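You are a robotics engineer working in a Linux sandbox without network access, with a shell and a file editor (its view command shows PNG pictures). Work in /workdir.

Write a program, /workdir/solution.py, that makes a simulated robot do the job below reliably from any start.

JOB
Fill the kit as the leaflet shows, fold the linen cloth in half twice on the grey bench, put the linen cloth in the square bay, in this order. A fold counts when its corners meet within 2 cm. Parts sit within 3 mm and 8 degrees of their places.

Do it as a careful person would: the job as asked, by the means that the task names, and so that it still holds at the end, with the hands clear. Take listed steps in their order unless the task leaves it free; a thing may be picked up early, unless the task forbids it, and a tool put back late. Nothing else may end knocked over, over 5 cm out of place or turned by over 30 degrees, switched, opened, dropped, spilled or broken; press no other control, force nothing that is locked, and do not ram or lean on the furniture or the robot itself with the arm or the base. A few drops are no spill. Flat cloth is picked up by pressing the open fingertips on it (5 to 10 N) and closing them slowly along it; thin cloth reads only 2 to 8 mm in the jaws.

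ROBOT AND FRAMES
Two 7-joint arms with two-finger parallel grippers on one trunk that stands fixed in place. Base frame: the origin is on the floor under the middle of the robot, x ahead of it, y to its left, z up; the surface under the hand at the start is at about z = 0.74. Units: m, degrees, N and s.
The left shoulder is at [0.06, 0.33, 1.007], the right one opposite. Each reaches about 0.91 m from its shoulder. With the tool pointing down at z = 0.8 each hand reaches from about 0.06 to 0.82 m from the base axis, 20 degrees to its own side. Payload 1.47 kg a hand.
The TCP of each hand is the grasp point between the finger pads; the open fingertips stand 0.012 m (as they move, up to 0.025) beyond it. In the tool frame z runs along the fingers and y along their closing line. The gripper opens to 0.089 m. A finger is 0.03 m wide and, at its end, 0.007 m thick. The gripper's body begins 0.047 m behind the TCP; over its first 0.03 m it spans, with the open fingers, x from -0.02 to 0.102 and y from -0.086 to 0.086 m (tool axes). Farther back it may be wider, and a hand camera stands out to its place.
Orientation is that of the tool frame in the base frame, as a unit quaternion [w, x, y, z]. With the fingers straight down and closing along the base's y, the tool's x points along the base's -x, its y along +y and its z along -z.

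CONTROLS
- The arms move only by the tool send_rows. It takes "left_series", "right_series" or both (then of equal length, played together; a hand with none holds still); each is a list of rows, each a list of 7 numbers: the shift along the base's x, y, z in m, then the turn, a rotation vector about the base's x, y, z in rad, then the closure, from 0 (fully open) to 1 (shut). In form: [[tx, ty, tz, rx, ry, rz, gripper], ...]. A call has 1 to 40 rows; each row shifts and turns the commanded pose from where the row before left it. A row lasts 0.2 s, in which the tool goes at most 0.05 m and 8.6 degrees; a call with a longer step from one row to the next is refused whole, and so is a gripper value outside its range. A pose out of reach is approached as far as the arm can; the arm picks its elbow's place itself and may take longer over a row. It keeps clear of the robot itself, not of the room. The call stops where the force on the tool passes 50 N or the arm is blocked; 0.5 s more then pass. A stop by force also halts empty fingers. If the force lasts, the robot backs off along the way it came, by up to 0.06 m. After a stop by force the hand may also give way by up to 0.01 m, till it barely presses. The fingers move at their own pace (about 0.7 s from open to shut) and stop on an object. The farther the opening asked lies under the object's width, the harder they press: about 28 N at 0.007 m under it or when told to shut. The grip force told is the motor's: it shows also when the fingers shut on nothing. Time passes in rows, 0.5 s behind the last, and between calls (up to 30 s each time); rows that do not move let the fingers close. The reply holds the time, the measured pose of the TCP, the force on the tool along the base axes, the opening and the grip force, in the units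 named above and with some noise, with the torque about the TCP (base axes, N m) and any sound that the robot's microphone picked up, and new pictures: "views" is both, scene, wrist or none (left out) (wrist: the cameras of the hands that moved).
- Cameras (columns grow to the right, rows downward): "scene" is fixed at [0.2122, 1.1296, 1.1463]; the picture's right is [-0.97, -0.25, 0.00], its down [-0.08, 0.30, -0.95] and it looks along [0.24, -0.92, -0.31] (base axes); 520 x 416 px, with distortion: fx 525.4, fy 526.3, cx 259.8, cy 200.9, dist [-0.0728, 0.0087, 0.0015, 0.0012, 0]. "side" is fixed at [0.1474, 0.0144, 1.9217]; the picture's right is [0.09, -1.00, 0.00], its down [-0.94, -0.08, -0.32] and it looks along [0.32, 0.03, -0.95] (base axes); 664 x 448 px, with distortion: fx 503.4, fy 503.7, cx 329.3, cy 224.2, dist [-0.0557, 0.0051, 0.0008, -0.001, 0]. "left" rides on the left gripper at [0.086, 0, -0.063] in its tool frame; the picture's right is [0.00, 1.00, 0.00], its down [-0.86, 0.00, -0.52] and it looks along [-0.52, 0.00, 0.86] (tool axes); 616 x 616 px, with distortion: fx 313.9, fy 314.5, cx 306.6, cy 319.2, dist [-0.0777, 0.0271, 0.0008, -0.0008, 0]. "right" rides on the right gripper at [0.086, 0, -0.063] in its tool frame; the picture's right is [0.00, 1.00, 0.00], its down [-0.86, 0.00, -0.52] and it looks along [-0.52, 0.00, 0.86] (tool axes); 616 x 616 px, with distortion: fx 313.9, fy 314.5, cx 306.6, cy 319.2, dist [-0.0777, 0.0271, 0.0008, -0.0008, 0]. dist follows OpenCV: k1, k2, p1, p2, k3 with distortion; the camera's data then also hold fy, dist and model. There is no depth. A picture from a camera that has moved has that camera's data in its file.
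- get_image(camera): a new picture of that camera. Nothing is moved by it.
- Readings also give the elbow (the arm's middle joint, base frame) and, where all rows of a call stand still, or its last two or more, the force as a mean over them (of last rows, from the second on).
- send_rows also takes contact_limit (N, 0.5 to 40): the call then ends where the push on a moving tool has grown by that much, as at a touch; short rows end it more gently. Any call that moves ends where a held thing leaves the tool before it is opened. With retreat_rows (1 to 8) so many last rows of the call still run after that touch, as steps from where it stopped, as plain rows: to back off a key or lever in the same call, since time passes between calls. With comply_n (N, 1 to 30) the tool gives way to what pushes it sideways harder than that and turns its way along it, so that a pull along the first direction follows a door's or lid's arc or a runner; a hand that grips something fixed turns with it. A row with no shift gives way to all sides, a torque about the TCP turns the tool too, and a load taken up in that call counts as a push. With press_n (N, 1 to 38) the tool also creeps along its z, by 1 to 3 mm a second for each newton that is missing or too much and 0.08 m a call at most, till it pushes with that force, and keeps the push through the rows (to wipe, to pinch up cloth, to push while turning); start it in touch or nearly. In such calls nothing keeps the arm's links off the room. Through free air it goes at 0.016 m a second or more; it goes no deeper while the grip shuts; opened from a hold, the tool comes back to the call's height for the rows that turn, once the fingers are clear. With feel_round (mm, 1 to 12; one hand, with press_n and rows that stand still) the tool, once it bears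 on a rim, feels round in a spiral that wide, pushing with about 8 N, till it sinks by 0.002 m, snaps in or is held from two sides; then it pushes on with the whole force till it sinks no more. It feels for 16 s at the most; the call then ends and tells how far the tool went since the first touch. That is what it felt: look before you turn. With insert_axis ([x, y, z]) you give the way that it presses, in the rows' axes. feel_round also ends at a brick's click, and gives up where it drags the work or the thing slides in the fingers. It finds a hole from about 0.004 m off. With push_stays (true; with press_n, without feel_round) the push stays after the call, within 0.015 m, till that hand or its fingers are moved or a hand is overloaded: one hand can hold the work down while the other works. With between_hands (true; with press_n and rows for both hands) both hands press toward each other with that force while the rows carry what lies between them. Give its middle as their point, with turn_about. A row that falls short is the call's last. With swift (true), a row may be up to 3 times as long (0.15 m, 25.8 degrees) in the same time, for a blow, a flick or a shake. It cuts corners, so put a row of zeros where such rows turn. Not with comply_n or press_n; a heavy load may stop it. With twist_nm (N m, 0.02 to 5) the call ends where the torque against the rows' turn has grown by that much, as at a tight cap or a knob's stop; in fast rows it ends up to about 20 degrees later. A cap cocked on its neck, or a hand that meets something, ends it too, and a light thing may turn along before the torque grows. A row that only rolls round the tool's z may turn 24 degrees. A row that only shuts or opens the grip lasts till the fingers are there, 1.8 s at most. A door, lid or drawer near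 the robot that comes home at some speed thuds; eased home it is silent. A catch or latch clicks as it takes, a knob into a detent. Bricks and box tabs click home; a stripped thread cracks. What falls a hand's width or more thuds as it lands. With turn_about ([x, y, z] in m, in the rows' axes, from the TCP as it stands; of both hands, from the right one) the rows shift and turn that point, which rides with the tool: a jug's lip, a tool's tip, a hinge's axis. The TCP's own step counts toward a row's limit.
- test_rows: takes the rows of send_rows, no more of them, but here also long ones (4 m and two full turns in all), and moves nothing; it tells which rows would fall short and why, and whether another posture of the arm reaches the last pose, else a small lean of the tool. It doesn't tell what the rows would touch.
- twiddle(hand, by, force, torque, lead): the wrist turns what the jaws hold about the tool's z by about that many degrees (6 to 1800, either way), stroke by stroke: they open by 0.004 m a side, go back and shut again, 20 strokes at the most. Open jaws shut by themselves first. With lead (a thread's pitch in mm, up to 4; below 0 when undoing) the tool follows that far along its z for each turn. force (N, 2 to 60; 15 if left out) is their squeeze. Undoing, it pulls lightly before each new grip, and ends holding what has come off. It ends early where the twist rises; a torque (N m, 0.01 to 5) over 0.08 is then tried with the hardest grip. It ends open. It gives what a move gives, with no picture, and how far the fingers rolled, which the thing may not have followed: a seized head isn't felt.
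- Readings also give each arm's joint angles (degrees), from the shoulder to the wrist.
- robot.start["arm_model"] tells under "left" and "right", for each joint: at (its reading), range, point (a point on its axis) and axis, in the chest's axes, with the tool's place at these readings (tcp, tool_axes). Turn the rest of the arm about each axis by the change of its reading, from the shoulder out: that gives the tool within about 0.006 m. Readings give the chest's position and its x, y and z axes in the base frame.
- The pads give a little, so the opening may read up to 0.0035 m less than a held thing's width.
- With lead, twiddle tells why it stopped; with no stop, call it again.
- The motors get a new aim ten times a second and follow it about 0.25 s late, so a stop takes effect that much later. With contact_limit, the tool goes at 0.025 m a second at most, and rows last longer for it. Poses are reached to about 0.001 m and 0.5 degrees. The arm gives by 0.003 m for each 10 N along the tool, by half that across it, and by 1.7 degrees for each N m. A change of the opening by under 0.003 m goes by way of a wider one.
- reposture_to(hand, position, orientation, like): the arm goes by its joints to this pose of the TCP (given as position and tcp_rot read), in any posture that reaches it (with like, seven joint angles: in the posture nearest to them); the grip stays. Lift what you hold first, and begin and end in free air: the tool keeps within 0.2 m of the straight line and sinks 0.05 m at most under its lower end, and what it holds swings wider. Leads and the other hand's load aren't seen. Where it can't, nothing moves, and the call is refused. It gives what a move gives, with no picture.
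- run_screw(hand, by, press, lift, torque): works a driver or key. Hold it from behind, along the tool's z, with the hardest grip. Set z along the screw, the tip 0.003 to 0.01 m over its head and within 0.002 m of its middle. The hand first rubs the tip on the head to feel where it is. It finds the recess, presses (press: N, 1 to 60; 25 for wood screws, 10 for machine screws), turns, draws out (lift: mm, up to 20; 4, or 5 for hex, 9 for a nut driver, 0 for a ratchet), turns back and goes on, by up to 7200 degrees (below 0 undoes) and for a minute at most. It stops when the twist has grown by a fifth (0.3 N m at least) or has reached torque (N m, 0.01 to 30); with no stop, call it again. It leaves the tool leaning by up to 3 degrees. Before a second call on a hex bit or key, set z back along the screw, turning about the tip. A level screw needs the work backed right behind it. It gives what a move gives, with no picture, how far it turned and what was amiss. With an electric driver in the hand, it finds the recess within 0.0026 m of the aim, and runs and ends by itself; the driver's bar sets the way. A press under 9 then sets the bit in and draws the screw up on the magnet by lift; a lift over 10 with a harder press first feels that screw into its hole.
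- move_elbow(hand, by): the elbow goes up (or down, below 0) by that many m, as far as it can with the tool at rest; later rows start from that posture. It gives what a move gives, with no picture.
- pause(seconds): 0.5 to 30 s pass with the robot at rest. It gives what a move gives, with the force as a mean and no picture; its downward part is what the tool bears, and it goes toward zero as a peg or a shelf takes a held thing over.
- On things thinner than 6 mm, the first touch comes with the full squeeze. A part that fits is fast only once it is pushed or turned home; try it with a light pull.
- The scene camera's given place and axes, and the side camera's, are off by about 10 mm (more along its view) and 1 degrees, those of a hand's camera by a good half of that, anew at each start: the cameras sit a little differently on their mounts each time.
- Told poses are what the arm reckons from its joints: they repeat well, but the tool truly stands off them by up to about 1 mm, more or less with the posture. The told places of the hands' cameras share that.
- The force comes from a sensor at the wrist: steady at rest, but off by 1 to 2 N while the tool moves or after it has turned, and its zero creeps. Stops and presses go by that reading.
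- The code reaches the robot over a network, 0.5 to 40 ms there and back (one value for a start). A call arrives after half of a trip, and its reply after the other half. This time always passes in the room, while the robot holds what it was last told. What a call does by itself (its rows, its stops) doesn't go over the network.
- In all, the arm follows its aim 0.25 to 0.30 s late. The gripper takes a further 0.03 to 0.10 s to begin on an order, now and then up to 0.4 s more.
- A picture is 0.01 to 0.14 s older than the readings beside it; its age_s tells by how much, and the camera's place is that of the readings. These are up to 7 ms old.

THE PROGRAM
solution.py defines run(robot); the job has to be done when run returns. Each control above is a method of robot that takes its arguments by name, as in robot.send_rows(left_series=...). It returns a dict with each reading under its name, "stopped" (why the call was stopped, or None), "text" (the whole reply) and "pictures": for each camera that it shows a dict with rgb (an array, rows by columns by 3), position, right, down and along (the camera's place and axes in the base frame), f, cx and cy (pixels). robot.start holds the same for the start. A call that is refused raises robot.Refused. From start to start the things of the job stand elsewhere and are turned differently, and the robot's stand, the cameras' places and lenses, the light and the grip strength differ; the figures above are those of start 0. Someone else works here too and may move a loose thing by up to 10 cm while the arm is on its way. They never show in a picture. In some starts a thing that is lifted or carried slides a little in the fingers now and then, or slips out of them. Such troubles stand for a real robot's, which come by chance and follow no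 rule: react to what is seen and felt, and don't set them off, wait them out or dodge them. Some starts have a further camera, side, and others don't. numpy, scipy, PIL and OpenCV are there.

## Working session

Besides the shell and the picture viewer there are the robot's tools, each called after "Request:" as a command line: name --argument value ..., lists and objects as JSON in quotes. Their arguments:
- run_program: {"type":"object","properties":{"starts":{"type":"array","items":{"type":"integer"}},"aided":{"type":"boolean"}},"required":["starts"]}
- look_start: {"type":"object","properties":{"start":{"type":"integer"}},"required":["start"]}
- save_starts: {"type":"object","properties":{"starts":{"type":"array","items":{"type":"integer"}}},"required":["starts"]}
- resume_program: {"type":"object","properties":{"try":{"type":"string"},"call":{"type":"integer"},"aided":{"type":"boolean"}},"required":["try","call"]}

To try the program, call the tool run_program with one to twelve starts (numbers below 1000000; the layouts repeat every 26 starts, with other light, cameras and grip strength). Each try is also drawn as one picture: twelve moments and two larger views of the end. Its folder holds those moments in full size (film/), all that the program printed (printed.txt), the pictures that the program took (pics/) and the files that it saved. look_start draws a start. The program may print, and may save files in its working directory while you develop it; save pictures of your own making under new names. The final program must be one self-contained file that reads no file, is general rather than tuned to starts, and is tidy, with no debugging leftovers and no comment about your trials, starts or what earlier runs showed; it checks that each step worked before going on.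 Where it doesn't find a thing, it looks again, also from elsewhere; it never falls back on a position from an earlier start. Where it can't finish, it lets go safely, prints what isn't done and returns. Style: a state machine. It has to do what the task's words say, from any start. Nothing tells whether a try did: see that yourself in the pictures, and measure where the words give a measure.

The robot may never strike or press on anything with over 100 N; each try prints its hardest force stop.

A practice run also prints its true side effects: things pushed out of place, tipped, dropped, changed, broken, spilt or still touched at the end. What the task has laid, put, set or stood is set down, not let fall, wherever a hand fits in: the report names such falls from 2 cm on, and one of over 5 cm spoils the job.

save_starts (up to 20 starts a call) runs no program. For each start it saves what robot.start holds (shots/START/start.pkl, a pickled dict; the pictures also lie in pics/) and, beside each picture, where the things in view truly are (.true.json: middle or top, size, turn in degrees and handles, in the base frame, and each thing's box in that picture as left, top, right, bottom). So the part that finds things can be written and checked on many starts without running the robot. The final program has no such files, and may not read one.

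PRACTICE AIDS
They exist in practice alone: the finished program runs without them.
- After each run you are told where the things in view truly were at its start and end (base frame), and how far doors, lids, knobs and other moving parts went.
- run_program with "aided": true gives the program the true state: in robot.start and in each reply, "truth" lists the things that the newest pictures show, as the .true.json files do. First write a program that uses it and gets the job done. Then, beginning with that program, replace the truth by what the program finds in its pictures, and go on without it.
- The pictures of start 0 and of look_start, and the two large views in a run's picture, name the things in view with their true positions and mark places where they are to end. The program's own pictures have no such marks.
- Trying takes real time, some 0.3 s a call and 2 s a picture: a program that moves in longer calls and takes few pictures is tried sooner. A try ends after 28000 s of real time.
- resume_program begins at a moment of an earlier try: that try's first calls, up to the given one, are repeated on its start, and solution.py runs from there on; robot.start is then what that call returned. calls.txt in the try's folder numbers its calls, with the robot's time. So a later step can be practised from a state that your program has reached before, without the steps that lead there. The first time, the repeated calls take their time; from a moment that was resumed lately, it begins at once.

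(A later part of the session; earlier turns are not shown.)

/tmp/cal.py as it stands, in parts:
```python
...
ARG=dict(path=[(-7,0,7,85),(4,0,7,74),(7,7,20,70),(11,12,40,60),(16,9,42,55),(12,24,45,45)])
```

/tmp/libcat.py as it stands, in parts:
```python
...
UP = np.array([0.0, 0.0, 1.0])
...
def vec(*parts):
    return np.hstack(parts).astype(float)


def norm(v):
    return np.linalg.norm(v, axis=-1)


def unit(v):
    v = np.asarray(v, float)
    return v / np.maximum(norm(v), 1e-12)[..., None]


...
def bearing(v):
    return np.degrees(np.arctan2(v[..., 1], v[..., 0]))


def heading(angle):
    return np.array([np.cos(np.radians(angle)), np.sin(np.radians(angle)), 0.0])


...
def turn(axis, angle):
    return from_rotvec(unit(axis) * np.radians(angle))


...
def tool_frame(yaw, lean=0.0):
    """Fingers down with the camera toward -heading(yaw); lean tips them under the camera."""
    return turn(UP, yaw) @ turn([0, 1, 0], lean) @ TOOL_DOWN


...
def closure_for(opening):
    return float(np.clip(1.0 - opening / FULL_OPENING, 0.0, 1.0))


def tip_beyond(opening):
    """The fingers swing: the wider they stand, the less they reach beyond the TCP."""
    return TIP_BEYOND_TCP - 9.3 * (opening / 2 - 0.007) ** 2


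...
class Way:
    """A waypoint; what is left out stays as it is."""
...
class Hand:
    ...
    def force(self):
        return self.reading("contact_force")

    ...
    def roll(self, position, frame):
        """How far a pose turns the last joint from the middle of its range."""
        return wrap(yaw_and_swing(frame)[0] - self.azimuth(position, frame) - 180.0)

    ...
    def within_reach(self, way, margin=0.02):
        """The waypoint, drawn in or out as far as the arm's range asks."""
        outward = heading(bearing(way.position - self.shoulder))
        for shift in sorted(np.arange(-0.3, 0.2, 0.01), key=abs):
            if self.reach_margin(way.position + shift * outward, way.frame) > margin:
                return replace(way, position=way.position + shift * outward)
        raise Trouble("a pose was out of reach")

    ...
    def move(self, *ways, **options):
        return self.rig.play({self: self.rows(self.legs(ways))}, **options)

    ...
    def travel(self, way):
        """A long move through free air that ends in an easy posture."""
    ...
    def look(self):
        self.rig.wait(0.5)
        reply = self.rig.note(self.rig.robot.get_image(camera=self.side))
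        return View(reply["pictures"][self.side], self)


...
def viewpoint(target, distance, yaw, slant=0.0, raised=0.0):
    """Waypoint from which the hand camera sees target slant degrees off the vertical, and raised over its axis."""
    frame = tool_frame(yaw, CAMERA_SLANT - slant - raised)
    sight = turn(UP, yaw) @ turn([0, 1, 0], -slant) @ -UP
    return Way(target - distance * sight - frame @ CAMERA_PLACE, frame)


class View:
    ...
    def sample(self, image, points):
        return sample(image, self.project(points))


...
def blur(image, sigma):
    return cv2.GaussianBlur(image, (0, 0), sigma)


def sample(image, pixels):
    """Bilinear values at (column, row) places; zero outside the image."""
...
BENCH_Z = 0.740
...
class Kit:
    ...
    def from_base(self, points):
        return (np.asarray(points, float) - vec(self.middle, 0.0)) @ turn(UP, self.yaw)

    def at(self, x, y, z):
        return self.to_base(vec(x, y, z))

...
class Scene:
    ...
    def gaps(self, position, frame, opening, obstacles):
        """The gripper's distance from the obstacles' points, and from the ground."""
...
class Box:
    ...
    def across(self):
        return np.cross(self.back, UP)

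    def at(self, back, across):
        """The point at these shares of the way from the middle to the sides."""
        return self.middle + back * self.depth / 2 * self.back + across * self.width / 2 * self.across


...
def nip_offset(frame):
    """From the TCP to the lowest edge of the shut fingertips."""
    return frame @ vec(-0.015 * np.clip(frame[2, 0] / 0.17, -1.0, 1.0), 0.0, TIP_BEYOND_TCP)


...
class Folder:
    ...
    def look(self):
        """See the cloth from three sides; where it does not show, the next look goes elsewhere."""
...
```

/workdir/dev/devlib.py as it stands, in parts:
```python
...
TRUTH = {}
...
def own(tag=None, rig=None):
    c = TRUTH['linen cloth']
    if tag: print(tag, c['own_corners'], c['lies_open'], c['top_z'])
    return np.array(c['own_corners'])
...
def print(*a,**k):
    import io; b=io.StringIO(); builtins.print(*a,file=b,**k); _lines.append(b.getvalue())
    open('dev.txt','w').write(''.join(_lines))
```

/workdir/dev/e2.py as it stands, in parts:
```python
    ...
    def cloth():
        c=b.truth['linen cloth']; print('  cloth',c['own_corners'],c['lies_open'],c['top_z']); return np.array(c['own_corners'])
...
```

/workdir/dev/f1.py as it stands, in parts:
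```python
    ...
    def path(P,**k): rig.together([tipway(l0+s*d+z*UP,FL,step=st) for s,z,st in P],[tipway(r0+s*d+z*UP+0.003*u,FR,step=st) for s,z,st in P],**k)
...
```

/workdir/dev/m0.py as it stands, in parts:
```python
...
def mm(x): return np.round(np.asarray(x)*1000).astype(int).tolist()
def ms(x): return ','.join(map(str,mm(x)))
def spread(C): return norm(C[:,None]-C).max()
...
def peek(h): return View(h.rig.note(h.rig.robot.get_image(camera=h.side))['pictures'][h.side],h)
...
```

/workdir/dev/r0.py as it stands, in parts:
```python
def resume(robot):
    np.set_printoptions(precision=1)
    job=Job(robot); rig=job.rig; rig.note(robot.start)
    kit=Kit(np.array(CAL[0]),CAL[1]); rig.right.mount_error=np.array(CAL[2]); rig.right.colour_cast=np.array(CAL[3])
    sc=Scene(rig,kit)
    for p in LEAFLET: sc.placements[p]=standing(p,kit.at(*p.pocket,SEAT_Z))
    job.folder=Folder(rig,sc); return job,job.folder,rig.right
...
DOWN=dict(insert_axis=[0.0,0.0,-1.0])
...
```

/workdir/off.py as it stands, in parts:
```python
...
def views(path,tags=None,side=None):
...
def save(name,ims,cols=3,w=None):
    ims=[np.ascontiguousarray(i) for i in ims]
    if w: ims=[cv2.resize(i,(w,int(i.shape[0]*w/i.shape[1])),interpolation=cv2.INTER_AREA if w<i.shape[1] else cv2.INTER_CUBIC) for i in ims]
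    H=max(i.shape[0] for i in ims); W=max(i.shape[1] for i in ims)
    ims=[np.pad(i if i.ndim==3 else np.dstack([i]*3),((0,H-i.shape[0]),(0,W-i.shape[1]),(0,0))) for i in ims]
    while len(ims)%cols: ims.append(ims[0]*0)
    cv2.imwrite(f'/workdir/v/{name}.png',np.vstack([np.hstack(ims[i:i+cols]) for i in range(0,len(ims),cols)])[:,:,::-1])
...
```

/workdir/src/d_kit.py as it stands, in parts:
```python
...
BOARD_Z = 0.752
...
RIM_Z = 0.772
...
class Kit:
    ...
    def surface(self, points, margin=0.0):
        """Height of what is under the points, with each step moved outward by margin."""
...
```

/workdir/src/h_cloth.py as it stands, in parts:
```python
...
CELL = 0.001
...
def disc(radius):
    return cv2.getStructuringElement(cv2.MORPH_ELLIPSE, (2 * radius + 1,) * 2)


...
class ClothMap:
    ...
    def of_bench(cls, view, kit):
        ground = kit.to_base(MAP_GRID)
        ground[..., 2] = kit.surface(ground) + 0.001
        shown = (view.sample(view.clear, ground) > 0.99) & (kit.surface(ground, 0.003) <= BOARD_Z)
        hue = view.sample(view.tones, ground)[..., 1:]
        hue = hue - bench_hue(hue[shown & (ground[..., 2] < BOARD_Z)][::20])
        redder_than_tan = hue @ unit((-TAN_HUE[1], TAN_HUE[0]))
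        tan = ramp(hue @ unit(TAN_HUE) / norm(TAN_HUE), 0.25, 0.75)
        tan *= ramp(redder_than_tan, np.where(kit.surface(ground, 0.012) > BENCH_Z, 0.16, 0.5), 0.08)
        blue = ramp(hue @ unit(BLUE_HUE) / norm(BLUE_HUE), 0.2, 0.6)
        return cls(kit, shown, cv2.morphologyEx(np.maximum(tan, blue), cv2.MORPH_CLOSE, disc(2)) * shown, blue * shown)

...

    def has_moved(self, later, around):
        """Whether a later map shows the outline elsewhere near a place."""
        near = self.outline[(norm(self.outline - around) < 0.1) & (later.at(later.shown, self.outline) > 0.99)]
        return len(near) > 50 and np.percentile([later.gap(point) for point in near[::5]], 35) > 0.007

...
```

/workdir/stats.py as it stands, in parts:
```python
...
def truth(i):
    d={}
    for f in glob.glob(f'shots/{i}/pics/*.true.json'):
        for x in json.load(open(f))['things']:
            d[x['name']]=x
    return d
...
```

View /workdir/v/a.png

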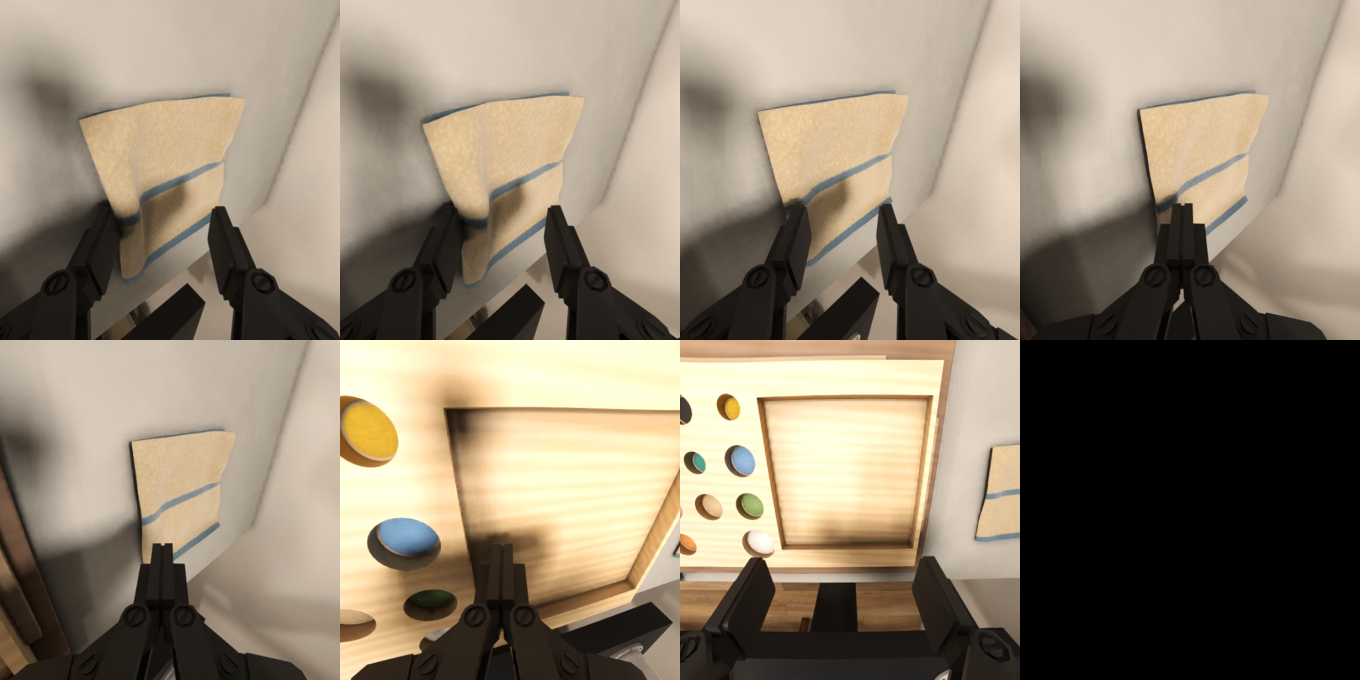

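```bash
cd /workdir && ./rs 075_start9 dev/r12.py "ARG=dict(path=[(-7,0,7,85),(4,0,7,74),(7,7,20,70),(11,13,45,45),(11,13,45,25),(11,13,45,8),(12,6,45,8)])"
```

```text
(no output)
```

Request:
resume_program --try "090_start9" --call 176 --aided true

```text
start 9: the program ran to its end; ended at 417 s after 34 calls; force stops 0; side effects: none; picture: runs/097_start9/film.png
truly, at the start (base frame, m): green gel jar middle [0.651, 0.492, 0.754], turned 44.0 degrees; blue gel jar middle [0.413, 0.466, 0.754], turned -13.0 degrees; pink gel jar middle [0.481, 0.483, 0.754], turned -7.0 degrees; purple gel jar middle [0.57, 0.443, 0.754], turned -101.0 degrees; beige gel jar middle [0.49, 0.396, 0.766], turned 14.0 degrees; ring mould middle [0.457, 0.261, 0.763], turned -83.0 degrees; mixing beaker middle [0.661, 0.248, 0.772], turned 88.0 degrees; gloss bottle middle [0.402, 0.246, 0.779], turned 158.0 degrees; yellow tint bottle middle [0.717, 0.451, 0.775], turned 44.0 degrees; red tint bottle middle [0.743, 0.387, 0.787], turned -98.0 degrees; small resin bottle middle [0.529, 0.298, 0.799], turned -138.0 degrees; linen cloth middle [0.578, -0.391, 0.759], its own corners [[0.606, -0.505, 0.741], [0.592, -0.412, 0.741], [0.563, -0.293, 0.741], [0.476, -0.424, 0.741]], 26% lying open; grey bench top [0.785, 0.155, 0.74], turned -90.0 degrees; square bay top [0.562, -0.056, 0.757], turned -90.0 degrees; class kit middle [0.562, 0.027, 0.762], turned -90.0 degrees; kit board middle [0.68, 0.125, 0.75], turned -90.0 degrees
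truly, at the end (base frame, m): green gel jar middle [0.651, 0.492, 0.754], turned 44.0 degrees; blue gel jar middle [0.413, 0.466, 0.754], turned -13.0 degrees; pink gel jar middle [0.481, 0.483, 0.754], turned -7.0 degrees; purple gel jar middle [0.57, 0.443, 0.754], turned -101.0 degrees; beige gel jar middle [0.49, 0.396, 0.766], turned 14.0 degrees; ring mould middle [0.457, 0.261, 0.763], turned -83.0 degrees; mixing beaker middle [0.661, 0.248, 0.772], turned 88.0 degrees; gloss bottle middle [0.402, 0.246, 0.779], turned 158.0 degrees; yellow tint bottle middle [0.717, 0.451, 0.775], turned 44.0 degrees; red tint bottle middle [0.743, 0.387, 0.787], turned -98.0 degrees; small resin bottle middle [0.529, 0.298, 0.799], turned -138.0 degrees; linen cloth middle [0.563, -0.048, 0.76], its own corners [[0.503, -0.116, 0.758], [0.505, -0.115, 0.759], [0.502, -0.119, 0.76], [0.506, -0.118, 0.771]], 26% lying open; square bay top [0.562, -0.055, 0.757], turned -90.0 degrees; class kit middle [0.562, 0.028, 0.762], turned -90.0 degrees; kit board middle [0.68, 0.125, 0.75], turned -90.0 degrees; class kit leaflet middle [0.844, 0.125, 0.885], turned -90.0 degrees
```

```bash
cd /workdir && ./exn 1 5: 4 340
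```

```text
runs/097_start9/
  a0.26 142x140 f0.96 PACKET S14 b 0,-1,3,-1 s 0,-2,2,-1 z 0,1,2,14
{'path': [(-7, 0, 7, 85), (4, 0, 7, 74), (7, 7, 20, 70), (11, 13, 45, 45), (11, 13, 45, 25), (11, 13, 45, 8), (12, 6, 45, 8)]}
  (4, 0, 7, 74) 74.4 F3 S13 b 0,-1,3,-1 s 0,-2,2,-1 z 0,1,2,13 top 16
  (7, 7, 20, 70) 70.4 F0 S14 b -1,-1,3,-1 s 1,-1,2,-1 z 0,1,2,14 top 16
  (11, 13, 45, 45) 45.2 F0 S13 b -1,-1,2,0 s 1,-1,2,-1 z 0,1,2,13 top 17
  (11, 13, 45, 25) 24.8 F0 S13 b -1,-1,2,0 s 1,-1,2,-1 z 0,1,2,13 top 17
  (11, 13, 45, 8) 7.6 F0 S13 b -1,-1,2,0 s 1,-1,2,-1 z 0,1,2,13 top 16
  (12, 6, 45, 8) 7.6 F0 S13 b -1,-2,3,-1 s 1,-1,2,-1 z 0,1,2,13 top 16
  shut 3.6 F1 S13 b -1,-1,2,0 s 1,-2,2,-1 z 0,1,2,13 top 15
  up 3.6 F0 S13 b -1,-1,2,0 s 0,-2,2,-1 z 0,1,2,13 top 55
  down 3.6 F-0 S14 b -2,-1,1,2 s 1,-1,2,-2 z 1,2,3,14 top 37
  bay 88.8 F0 S13 b -1,-2,2,1 s 1,-1,2,-2 z 1,2,3,14 top 32
[[-60, -60], [-58, -59], [-61, -63], [-57, -62]]
12:12:03
```

View /workdir/v/a.png

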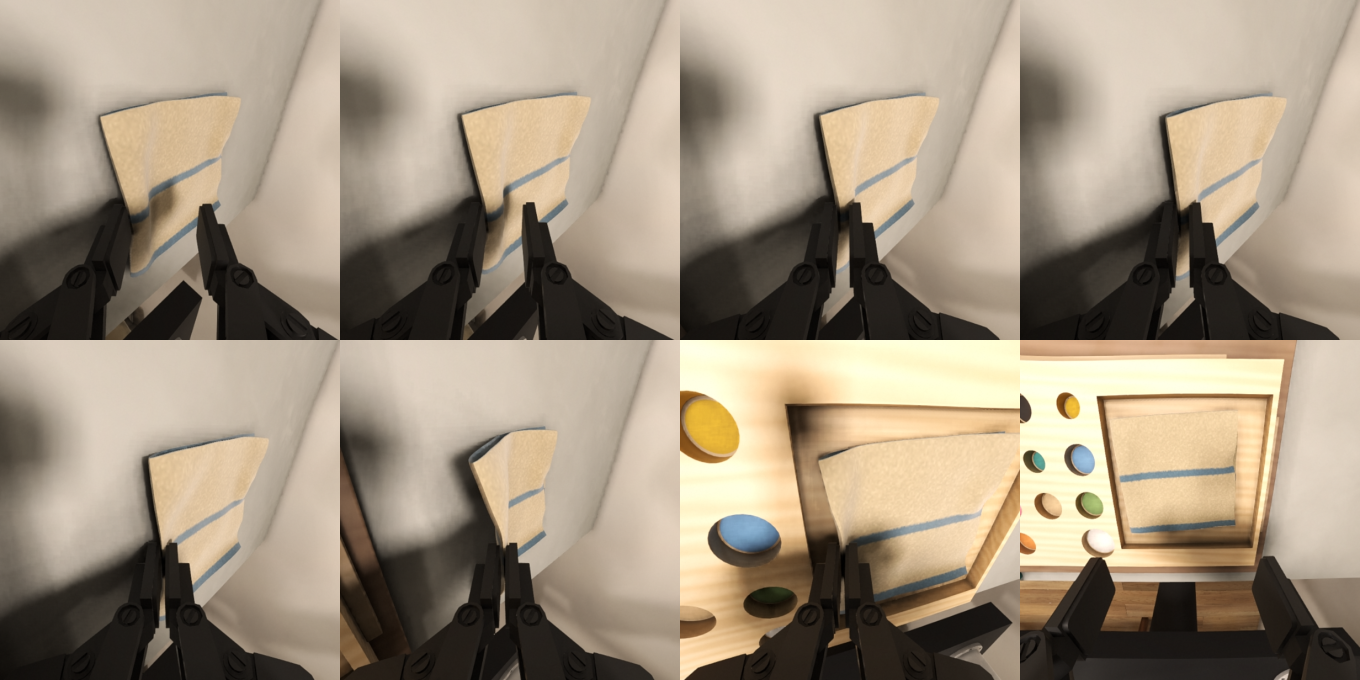

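```bash
cd /workdir && cat > dev/r13.py <<'F'
def show(tag,R,u,v,o):
    peek(R); C=own()-o; print(f'  {tag} {R.opening*1000:.1f} F{R.force[2]:.0f} al',ms(C@u),'ac',ms(C@v),'z',ms(own()[:,2]-0.741),'top',mm(TRUTH['linen cloth']['top_z']-0.74),f'S{spread(C)*1000:.0f}')
def pad_pose(P,fr,o):
    return P-fr@vec(0,-np.sign(fr[2,1])*o/2,tip_beyond(o))
def endturn(F,R,path,hold=0.0,tilt=20,high=0.11,short=0.016,low=0.012,wide=0.04,every=True):
    b=F.box; m=F.cloth.map; u=b.across*-np.sign(b.across[1]); v=np.cross(UP,u)
    loc=(m.outline-b.middle)@np.array([u,v]).T
    E,O=(b.middle+np.median(loc[(abs(loc[:,1])<0.015)&(s*loc[:,0]>0),0])*u for s in (-1,1))
    print('end',mm(F.kit.from_base(E)),'far',mm(F.kit.from_base(O)))
    f0=min([tool_frame(bearing(u)+s) for s in (90,-90)],key=lambda f:abs(R.roll(E,f)))
    def way(x,z,t,o,**k):
        fr=turn(np.cross(u,UP),t)@f0; z=max(z,7.5*np.sin(np.radians(t))-0.3)
        return Way(pad_pose(E+x/1000*u+z/1000*UP,fr,max(o,2)/1000),fr,closure_for(o/1000),**k)
    print('gaps',[mm(F.planner.scene.gaps(way(*p).position,way(*p).frame,p[3]/1000,F.planner.obstacles)[1]) for p in path])
    x,z,t,o=path[0]
    R.travel(way(x,130,t,o)); R.move(way(x,15,t,o,step=0.02),way(x,z,t,o,step=0.005),Way(rows=2))
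    for p in path[1:]:
        R.move(way(*p,rows=5),Way(rows=2))
        if every: show(str(p),R,u,v,O)
    x,z,t,o=path[-1]
    R.move(*[way(x,z,t,q,rows=1) for q in np.linspace(o,hold*1000,5)],Way(rows=3)); show('shut',R,u,v,O)
    nip=R.position+nip_offset(R.frame); H=O-0.133*u; r0=(H-nip)@u; a0=np.degrees(np.arctan2(nip[2]-BENCH_Z,r0)); r0=norm(H-nip); ways=[]
    for a in (15,40,65,90,115,140,165,180):
        s=(a-a0)/(180-a0); r=r0+(0.133-short-r0)*s
        p=H-r*np.cos(np.radians(a))*u+(high*np.sin(np.radians(a))+low*s*s)*UP
        f=turn(np.cross(u,UP),t*(1-s)-tilt*s)@f0; ways.append(Way(p-nip_offset(f),f,step=0.01))
    R.move(*ways[:4],Way(rows=2)); show('high',R,u,v,O)
    R.move(*ways[4:],Way(rows=2)); show('down',R,u,v,O)
    R.move(Way(R.position+(wide/2-0.003)*R.frame[:,1]*np.sign(R.frame[2,1]),closure=closure_for(wide),rows=6),Way(rows=2))
    R.move(Way(R.position-0.03*R.frame[:,2],step=0.006),Way(R.position-0.03*R.frame[:,2]+0.05*UP,step=0.01))
    R.move(R.within_reach(viewpoint(H+0.07*u,0.2,-180,10,12))); R.move(Way(closure=0.0),Way(rows=2)); show('free',R,u,v,O)
@guarded
def run(robot):
    job,F,R=resume(robot); F.back=heading(180); F.last_seen=F.kit.at(-0.05,-0.36,BENCH_Z); F.look(); print(ARG); endturn(F,R,**ARG)
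F
./rs 075_start9 dev/r13.py "ARG=dict(path=[(-5,0,4,70),(6,0,4,60),(8,7,15,50),(12,13,25,30),(12,13,25,8),(13,5,25,8)])"
```

```text
(no output)
```

Request:
resume_program --try "075_start9" --call 155 --aided true

```text
start 9: the program ran to its end; ended at 367 s after 33 calls; force stops 0; side effects: none; picture: runs/098_start9/film.png
truly, at the start (base frame, m): green gel jar middle [0.651, 0.492, 0.754], turned 44.0 degrees; blue gel jar middle [0.413, 0.466, 0.754], turned -13.0 degrees; pink gel jar middle [0.481, 0.483, 0.754], turned -7.0 degrees; purple gel jar middle [0.57, 0.443, 0.754], turned -101.0 degrees; beige gel jar middle [0.49, 0.396, 0.766], turned 14.0 degrees; ring mould middle [0.457, 0.261, 0.763], turned -83.0 degrees; mixing beaker middle [0.661, 0.248, 0.772], turned 88.0 degrees; gloss bottle middle [0.402, 0.246, 0.779], turned 158.0 degrees; yellow tint bottle middle [0.717, 0.451, 0.775], turned 44.0 degrees; red tint bottle middle [0.743, 0.387, 0.787], turned -98.0 degrees; small resin bottle middle [0.529, 0.298, 0.799], turned -138.0 degrees; linen cloth middle [0.578, -0.391, 0.759], its own corners [[0.606, -0.505, 0.741], [0.592, -0.412, 0.741], [0.563, -0.293, 0.741], [0.476, -0.424, 0.741]], 26% lying open; grey bench top [0.785, 0.155, 0.74], turned -90.0 degrees; square bay top [0.562, -0.056, 0.757], turned -90.0 degrees; class kit middle [0.562, 0.027, 0.762], turned -90.0 degrees; kit board middle [0.68, 0.125, 0.75], turned -90.0 degrees
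truly, at the end (base frame, m): green gel jar middle [0.651, 0.492, 0.754], turned 44.0 degrees; blue gel jar middle [0.413, 0.466, 0.754], turned -13.0 degrees; pink gel jar middle [0.481, 0.483, 0.754], turned -7.0 degrees; purple gel jar middle [0.57, 0.443, 0.754], turned -101.0 degrees; beige gel jar middle [0.49, 0.396, 0.766], turned 14.0 degrees; ring mould middle [0.457, 0.261, 0.763], turned -83.0 degrees; mixing beaker middle [0.661, 0.248, 0.772], turned 88.0 degrees; gloss bottle middle [0.402, 0.246, 0.779], turned 158.0 degrees; yellow tint bottle middle [0.717, 0.451, 0.775], turned 44.0 degrees; red tint bottle middle [0.743, 0.387, 0.787], turned -98.0 degrees; small resin bottle middle [0.529, 0.298, 0.799], turned -138.0 degrees; linen cloth middle [0.486, -0.388, 0.745], its own corners [[0.43, -0.468, 0.742], [0.433, -0.469, 0.743], [0.436, -0.473, 0.744], [0.388, -0.353, 0.747]], 31% lying open; square bay top [0.562, -0.056, 0.757], turned -90.0 degrees
```

```bash
cd /workdir && ./exn 1 3: 5 300
```

```text
runs/098_start9/
  a0.51 141x280 f0.95 STRIP 01 al 0 bk 4 23 al -4 bk 1 z 2,2,3,0
{'path': [(-5, 0, 4, 70), (6, 0, 4, 60), (8, 7, 15, 50), (12, 13, 25, 30), (12, 13, 25, 8), (13, 5, 25, 8)]}
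end [-70, -223, 740] far [-68, -495, 740]
gaps [0, 0, 5, 10, 10, 2]
  (6, 0, 4, 60) 60.4 F0 al 0,0,-269,-273 ac -65,-62,-64,-62 z 2,2,2,0 top 13 S273
  (8, 7, 15, 50) 50.0 F0 al 0,0,-269,-272 ac -65,-62,-64,-63 z 2,2,1,0 top 13 S272
  (12, 13, 25, 30) 29.6 F0 al 0,0,-270,-273 ac -65,-62,-64,-62 z 2,2,4,0 top 16 S273
  (12, 13, 25, 8) 8.0 F0 al 0,0,-270,-274 ac -65,-62,-64,-62 z 2,2,4,0 top 16 S274
  (13, 5, 25, 8) 8.0 F0 al 0,0,-267,-271 ac -65,-62,-65,-62 z 2,2,1,0 top 13 S271
  shut 1.6 F2 al 0,0,-269,-272 ac -65,-62,-65,-64 z 2,2,2,0 top 14 S272
  high 1.6 F0 al 0,1,-149,-168 ac -65,-62,-64,-88 z 2,2,115,5 top 122 S188
  down 1.6 F0 al 0,1,4,-115 ac -65,-62,-60,-106 z 2,2,9,6 top 27 S128
  free 88.8 F0 al 0,1,5,-115 ac -65,-62,-59,-106 z 1,2,3,6 top 27 S129
12:15:28
```

View /workdir/v/a.png

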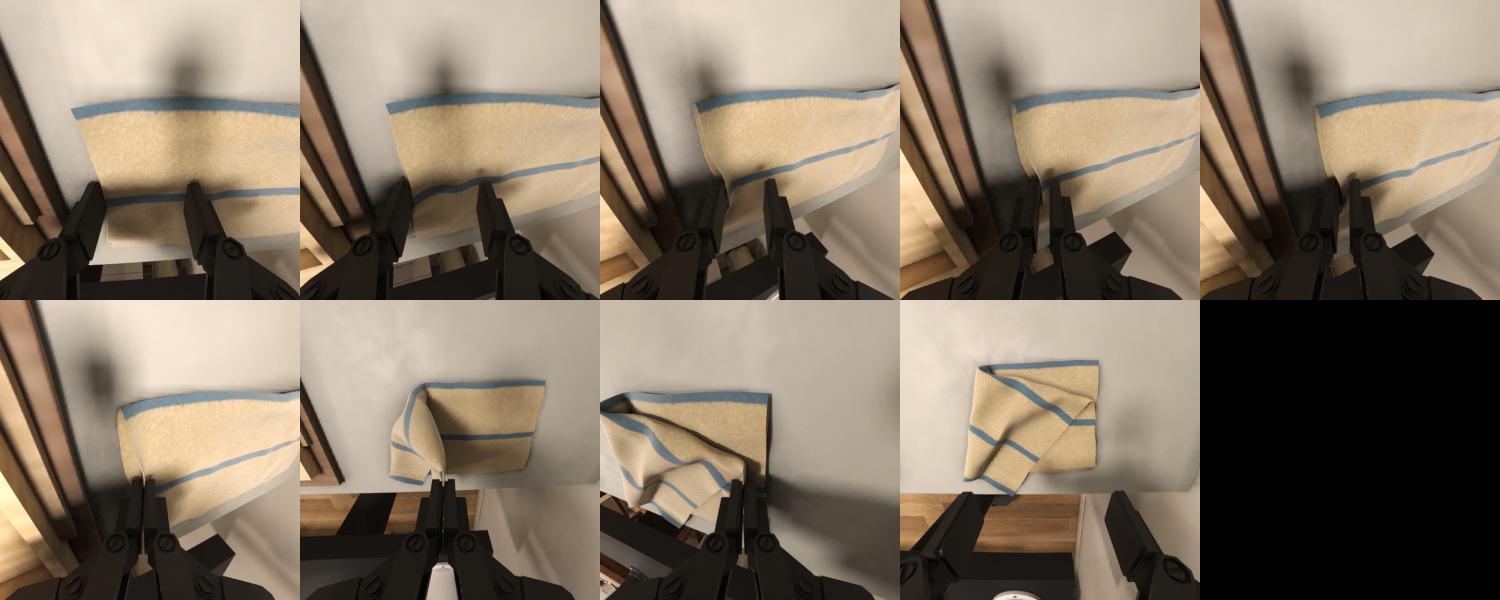

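```bash
cd /workdir && python3 - <<'F'
s=open('dev/r13.py').read()
s=s.replace("""    for p in path[1:]:
        R.move(way(*p,rows=5),Way(rows=2))
""","""    R.move(Way(rows=8),press_n=force,**DOWN); dz=R.position[2]-way(x,z,t,o).position[2]; print('dz',mm([dz*10]),R.force)
    w=way(*path[1],rows=6); w.position=w.position+dz*UP; R.move(w,Way(rows=2),press_n=force,**DOWN); show('push',R,u,v,O)
    for p in path[2:]:
        R.move(way(*p,rows=5),Way(rows=2))
""").replace("every=True","every=True,force=5.0")
open('dev/r13.py','w').write(s)
F
./rs 075_start9 dev/r13.py "ARG=dict(path=[(-5,0,4,70),(8,0,4,58),(10,7,15,50),(14,13,25,30),(14,13,25,8),(15,5,25,8)])"
```

```text
(no output)
```

Request:
resume_program --try "075_start9" --call 155 --aided true

```text
start 9: the program ran to its end; ended at 370 s after 34 calls; force stops 0; side effects: none; picture: runs/099_start9/film.png
truly, at the start (base frame, m): green gel jar middle [0.651, 0.492, 0.754], turned 44.0 degrees; blue gel jar middle [0.413, 0.466, 0.754], turned -13.0 degrees; pink gel jar middle [0.481, 0.483, 0.754], turned -7.0 degrees; purple gel jar middle [0.57, 0.443, 0.754], turned -101.0 degrees; beige gel jar middle [0.49, 0.396, 0.766], turned 14.0 degrees; ring mould middle [0.457, 0.261, 0.763], turned -83.0 degrees; mixing beaker middle [0.661, 0.248, 0.772], turned 88.0 degrees; gloss bottle middle [0.402, 0.246, 0.779], turned 158.0 degrees; yellow tint bottle middle [0.717, 0.451, 0.775], turned 44.0 degrees; red tint bottle middle [0.743, 0.387, 0.787], turned -98.0 degrees; small resin bottle middle [0.529, 0.298, 0.799], turned -138.0 degrees; linen cloth middle [0.578, -0.391, 0.759], its own corners [[0.606, -0.505, 0.741], [0.592, -0.412, 0.741], [0.563, -0.293,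 0.741], [0.476, -0.424, 0.741]], 26% lying open; grey bench top [0.785, 0.155, 0.74], turned -90.0 degrees; square bay top [0.562, -0.056, 0.757], turned -90.0 degrees; class kit middle [0.562, 0.027, 0.762], turned -90.0 degrees; kit board middle [0.68, 0.125, 0.75], turned -90.0 degrees
truly, at the end (base frame, m): green gel jar middle [0.651, 0.492, 0.754], turned 44.0 degrees; blue gel jar middle [0.413, 0.466, 0.754], turned -13.0 degrees; pink gel jar middle [0.481, 0.483, 0.754], turned -7.0 degrees; purple gel jar middle [0.57, 0.443, 0.754], turned -101.0 degrees; beige gel jar middle [0.49, 0.396, 0.766], turned 14.0 degrees; ring mould middle [0.457, 0.261, 0.763], turned -83.0 degrees; mixing beaker middle [0.661, 0.248, 0.772], turned 88.0 degrees; gloss bottle middle [0.402, 0.246, 0.779], turned 158.0 degrees; yellow tint bottle middle [0.717, 0.451, 0.775], turned 44.0 degrees; red tint bottle middle [0.743, 0.387, 0.787], turned -98.0 degrees; small resin bottle middle [0.529, 0.298, 0.799], turned -138.0 degrees; linen cloth middle [0.487, -0.388, 0.744], its own corners [[0.43, -0.468, 0.742], [0.433, -0.468, 0.743], [0.44, -0.474, 0.743], [0.388, -0.354, 0.749]], 31% lying open; square bay top [0.562, -0.056, 0.757], turned -90.0 degrees
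```

```bash
cd /workdir && ./exn 1 3: 5 300
```

```text
runs/099_start9/
  a0.51 140x281 f0.94 STRIP 01 al 0 bk 4 23 al -4 bk 1 z 2,2,3,0
{'path': [(-5, 0, 4, 70), (8, 0, 4, 58), (10, 7, 15, 50), (14, 13, 25, 30), (14, 13, 25, 8), (15, 5, 25, 8)]}
end [-70, -223, 740] far [-68, -495, 740]
gaps [0, 0, 5, 10, 10, 2]
dz [3] [-1.7  0.7  5.3]
  push 58.8 F5 al 0,0,-269,-272 ac -65,-62,-62,-61 z 2,2,2,0 top 13 S272
  (10, 7, 15, 50) 50.8 F0 al 0,0,-268,-271 ac -65,-62,-62,-61 z 2,2,2,0 top 13 S271
  (14, 13, 25, 30) 30.0 F0 al 0,0,-269,-273 ac -65,-62,-61,-61 z 2,2,2,0 top 13 S273
  (14, 13, 25, 8) 8.0 F0 al 0,0,-270,-274 ac -65,-62,-62,-62 z 2,2,3,0 top 13 S274
  (15, 5, 25, 8) 7.6 F3 al 0,0,-269,-274 ac -65,-62,-60,-62 z 2,2,3,0 top 14 S274
  shut 1.6 F6 al 0,0,-269,-274 ac -65,-62,-59,-62 z 2,2,4,0 top 14 S274
  high 1.6 F-0 al 0,0,-164,-170 ac -65,-62,-50,-84 z 2,2,93,7 top 117 S188
  down 1.6 F0 al 0,0,6,-115 ac -65,-62,-54,-105 z 1,2,2,7 top 27 S131
  free 88.8 F0 al 0,0,6,-115 ac -65,-62,-55,-106 z 1,2,2,8 top 26 S131
12:17:52
```

View /workdir/v/a.png

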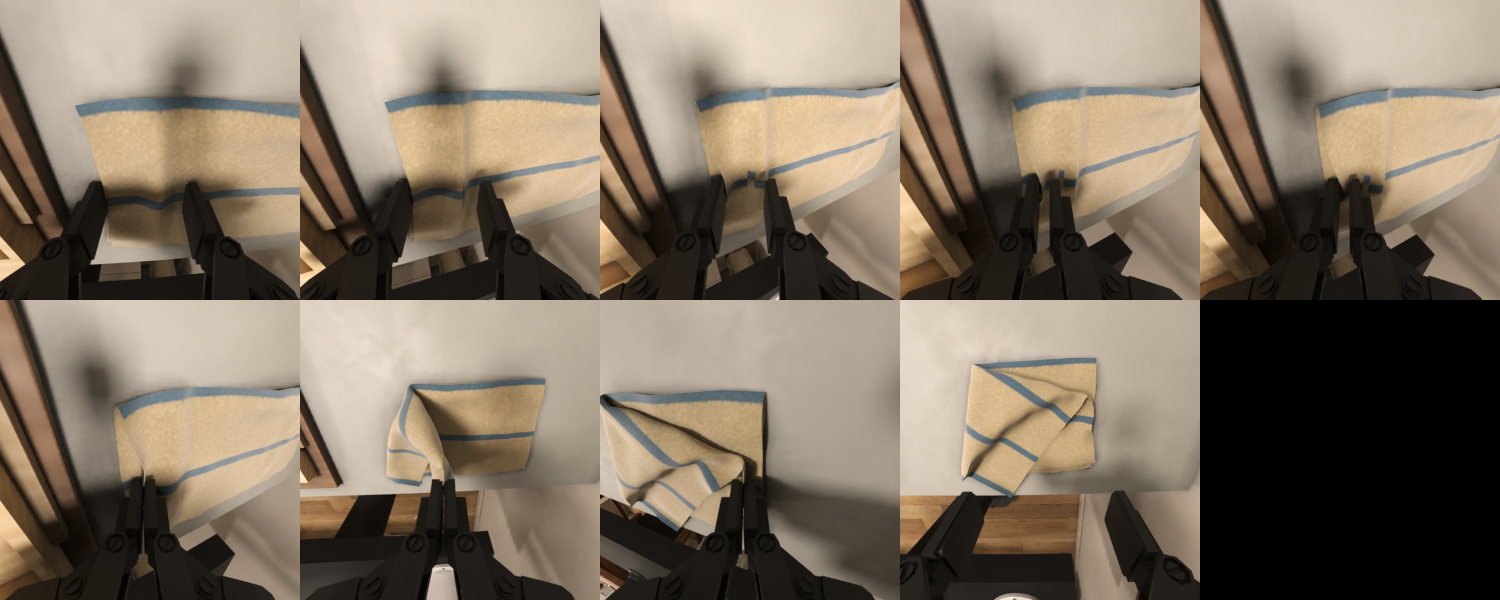

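```bash
cd /workdir && cp -r src src_bak_1220 && sed -n 105,125p src/d_kit.py && cat runs/090_start9/dev.txt | cut -c1-160 && python3 - <<'F'
import re
s=open('src/h_cloth.py').read()
s=s.replace("""        ground[..., 2] = kit.surface(ground) + 0.001
        shown = (view.sample(view.clear, ground) > 0.99) & (kit.surface(ground, 0.003) <= BOARD_Z)
""","""        beside_kit = kit.surface(ground, 0.003) <= BOARD_Z
        ground[..., 2] = np.where(beside_kit, kit.surface(ground), RIM_Z) + 0.001
        clear = view.sample(view.clear, ground) > 0.99
        shown = clear & beside_kit
""").replace("disc(2)) * shown, blue * shown)","disc(2)) * shown, blue * clear)")
s=s.replace('''    def has_moved(self''','''    def stripe(self, start, along, length):
        """The farthest point of the stripe that runs on from near start, or None, and the stripe's direction."""
        runs, offsets = np.arange(0.0, length, CELL), np.arange(-0.025, 0.0251, CELL)
        aside = np.cross(UP, along)
        blue = self.at(self.blue, start + runs[:, None, None] * along + offsets[:, None] * aside)
        blue = ndimage.uniform_filter1d(blue, 3, 1)
        count = np.argmin([*(blue.max(1) > 0.4), False])
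        if count < 6:
            return None, along
        slope, offset = np.polyfit(runs[:count], offsets[np.argmax(blur(blue, 1.5), 1)][:count], 1)
        return start + runs[count - 1] * (along + slope * aside) + offset * aside, unit(along + slope * aside)

    def has_moved(self''')
open('src/h_cloth.py','w').write(s)
F
cat > /tmp/z.py <<'F'
from off import *
V=views('089_start9'); print([(v.tag,v.hand.side) for v in V]); 
V2=views('090_start9'); print(V2[0].truth['linen cloth']['own_corners'])
save('a',[v.rgb for v in V[-2:]],2,520)
F
./py /tmp/z.py
```

```text
    def at(self, x, y, z):
        return self.to_base(vec(x, y, z))

    def may_hold_parts(self, points, on_kit):
        """Whether the points lie over the bench, and off the leaflet's stand and, if asked, the kit."""
        x, y, _ = np.moveaxis(self.from_base(points), -1, 0)
        under_leaflet = (x > LEAFLET_X[0]) & (y > LEAFLET_Y[0]) & (y < LEAFLET_Y[1])
        return (x > BENCH_FRONT - 0.007) & ~under_leaflet & (on_kit | (self.surface(points) <= BOARD_Z))

    def surface(self, points, margin=0.0):
        """Height of what is under the points, with each step moved outward by margin."""
        x, y, _ = np.moveaxis(self.from_base(points), -1, 0)

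        def within(xs, ys, grown):
            return (x > xs[0] - grown) & (x < xs[1] + grown) & (y > ys[0] - grown) & (y < ys[1] + grown)

        return np.select([within(BAY_X, BAY_Y, -margin), within(KIT_X, KIT_Y, margin),
                          within(RAIL_X, KIT_Y, margin + 0.008), within(BOARD_X, BOARD_Y, margin)],
                         [FLOOR_Z, RIM_Z, RAIL_Z, BOARD_Z], BENCH_Z)


{}
  flat 39.6 al 0,0,-260,-264 ac -1,1,-1,1 z 1,2,36,36 top 41 S267
  at 30.0 al 0,0,-257,-261 ac -1,1,0,1 z 1,2,38,38 top 42 S264
  shut 2.0 al 0,0,-254,-258 ac -1,1,2,4 z 1,2,42,43 top 48 S262
  high 2.0 al 0,1,-150,-155 ac -1,1,5,11 z 1,2,116,121 top 123 S197
  down 2.0 al -2,-1,-1,-4 ac -1,1,-1,5 z 1,2,15,24 top 31 S24
  open 40.0 al -2,-1,1,-3 ac -1,1,-1,2 z 1,2,9,18 top 26 S17
  free 88.8 al -1,-1,2,-1 ac -1,1,-2,0 z 0,1,2,14 top 16 S14
[('', 'right'), ('', 'right'), ('', 'right'), ('', 'right'), ('', 'right'), ('', 'right')]
[[0.485, -0.391, 0.742], [0.487, -0.39, 0.743], [0.456, -0.132, 0.777], [0.457, -0.128, 0.777]]
```

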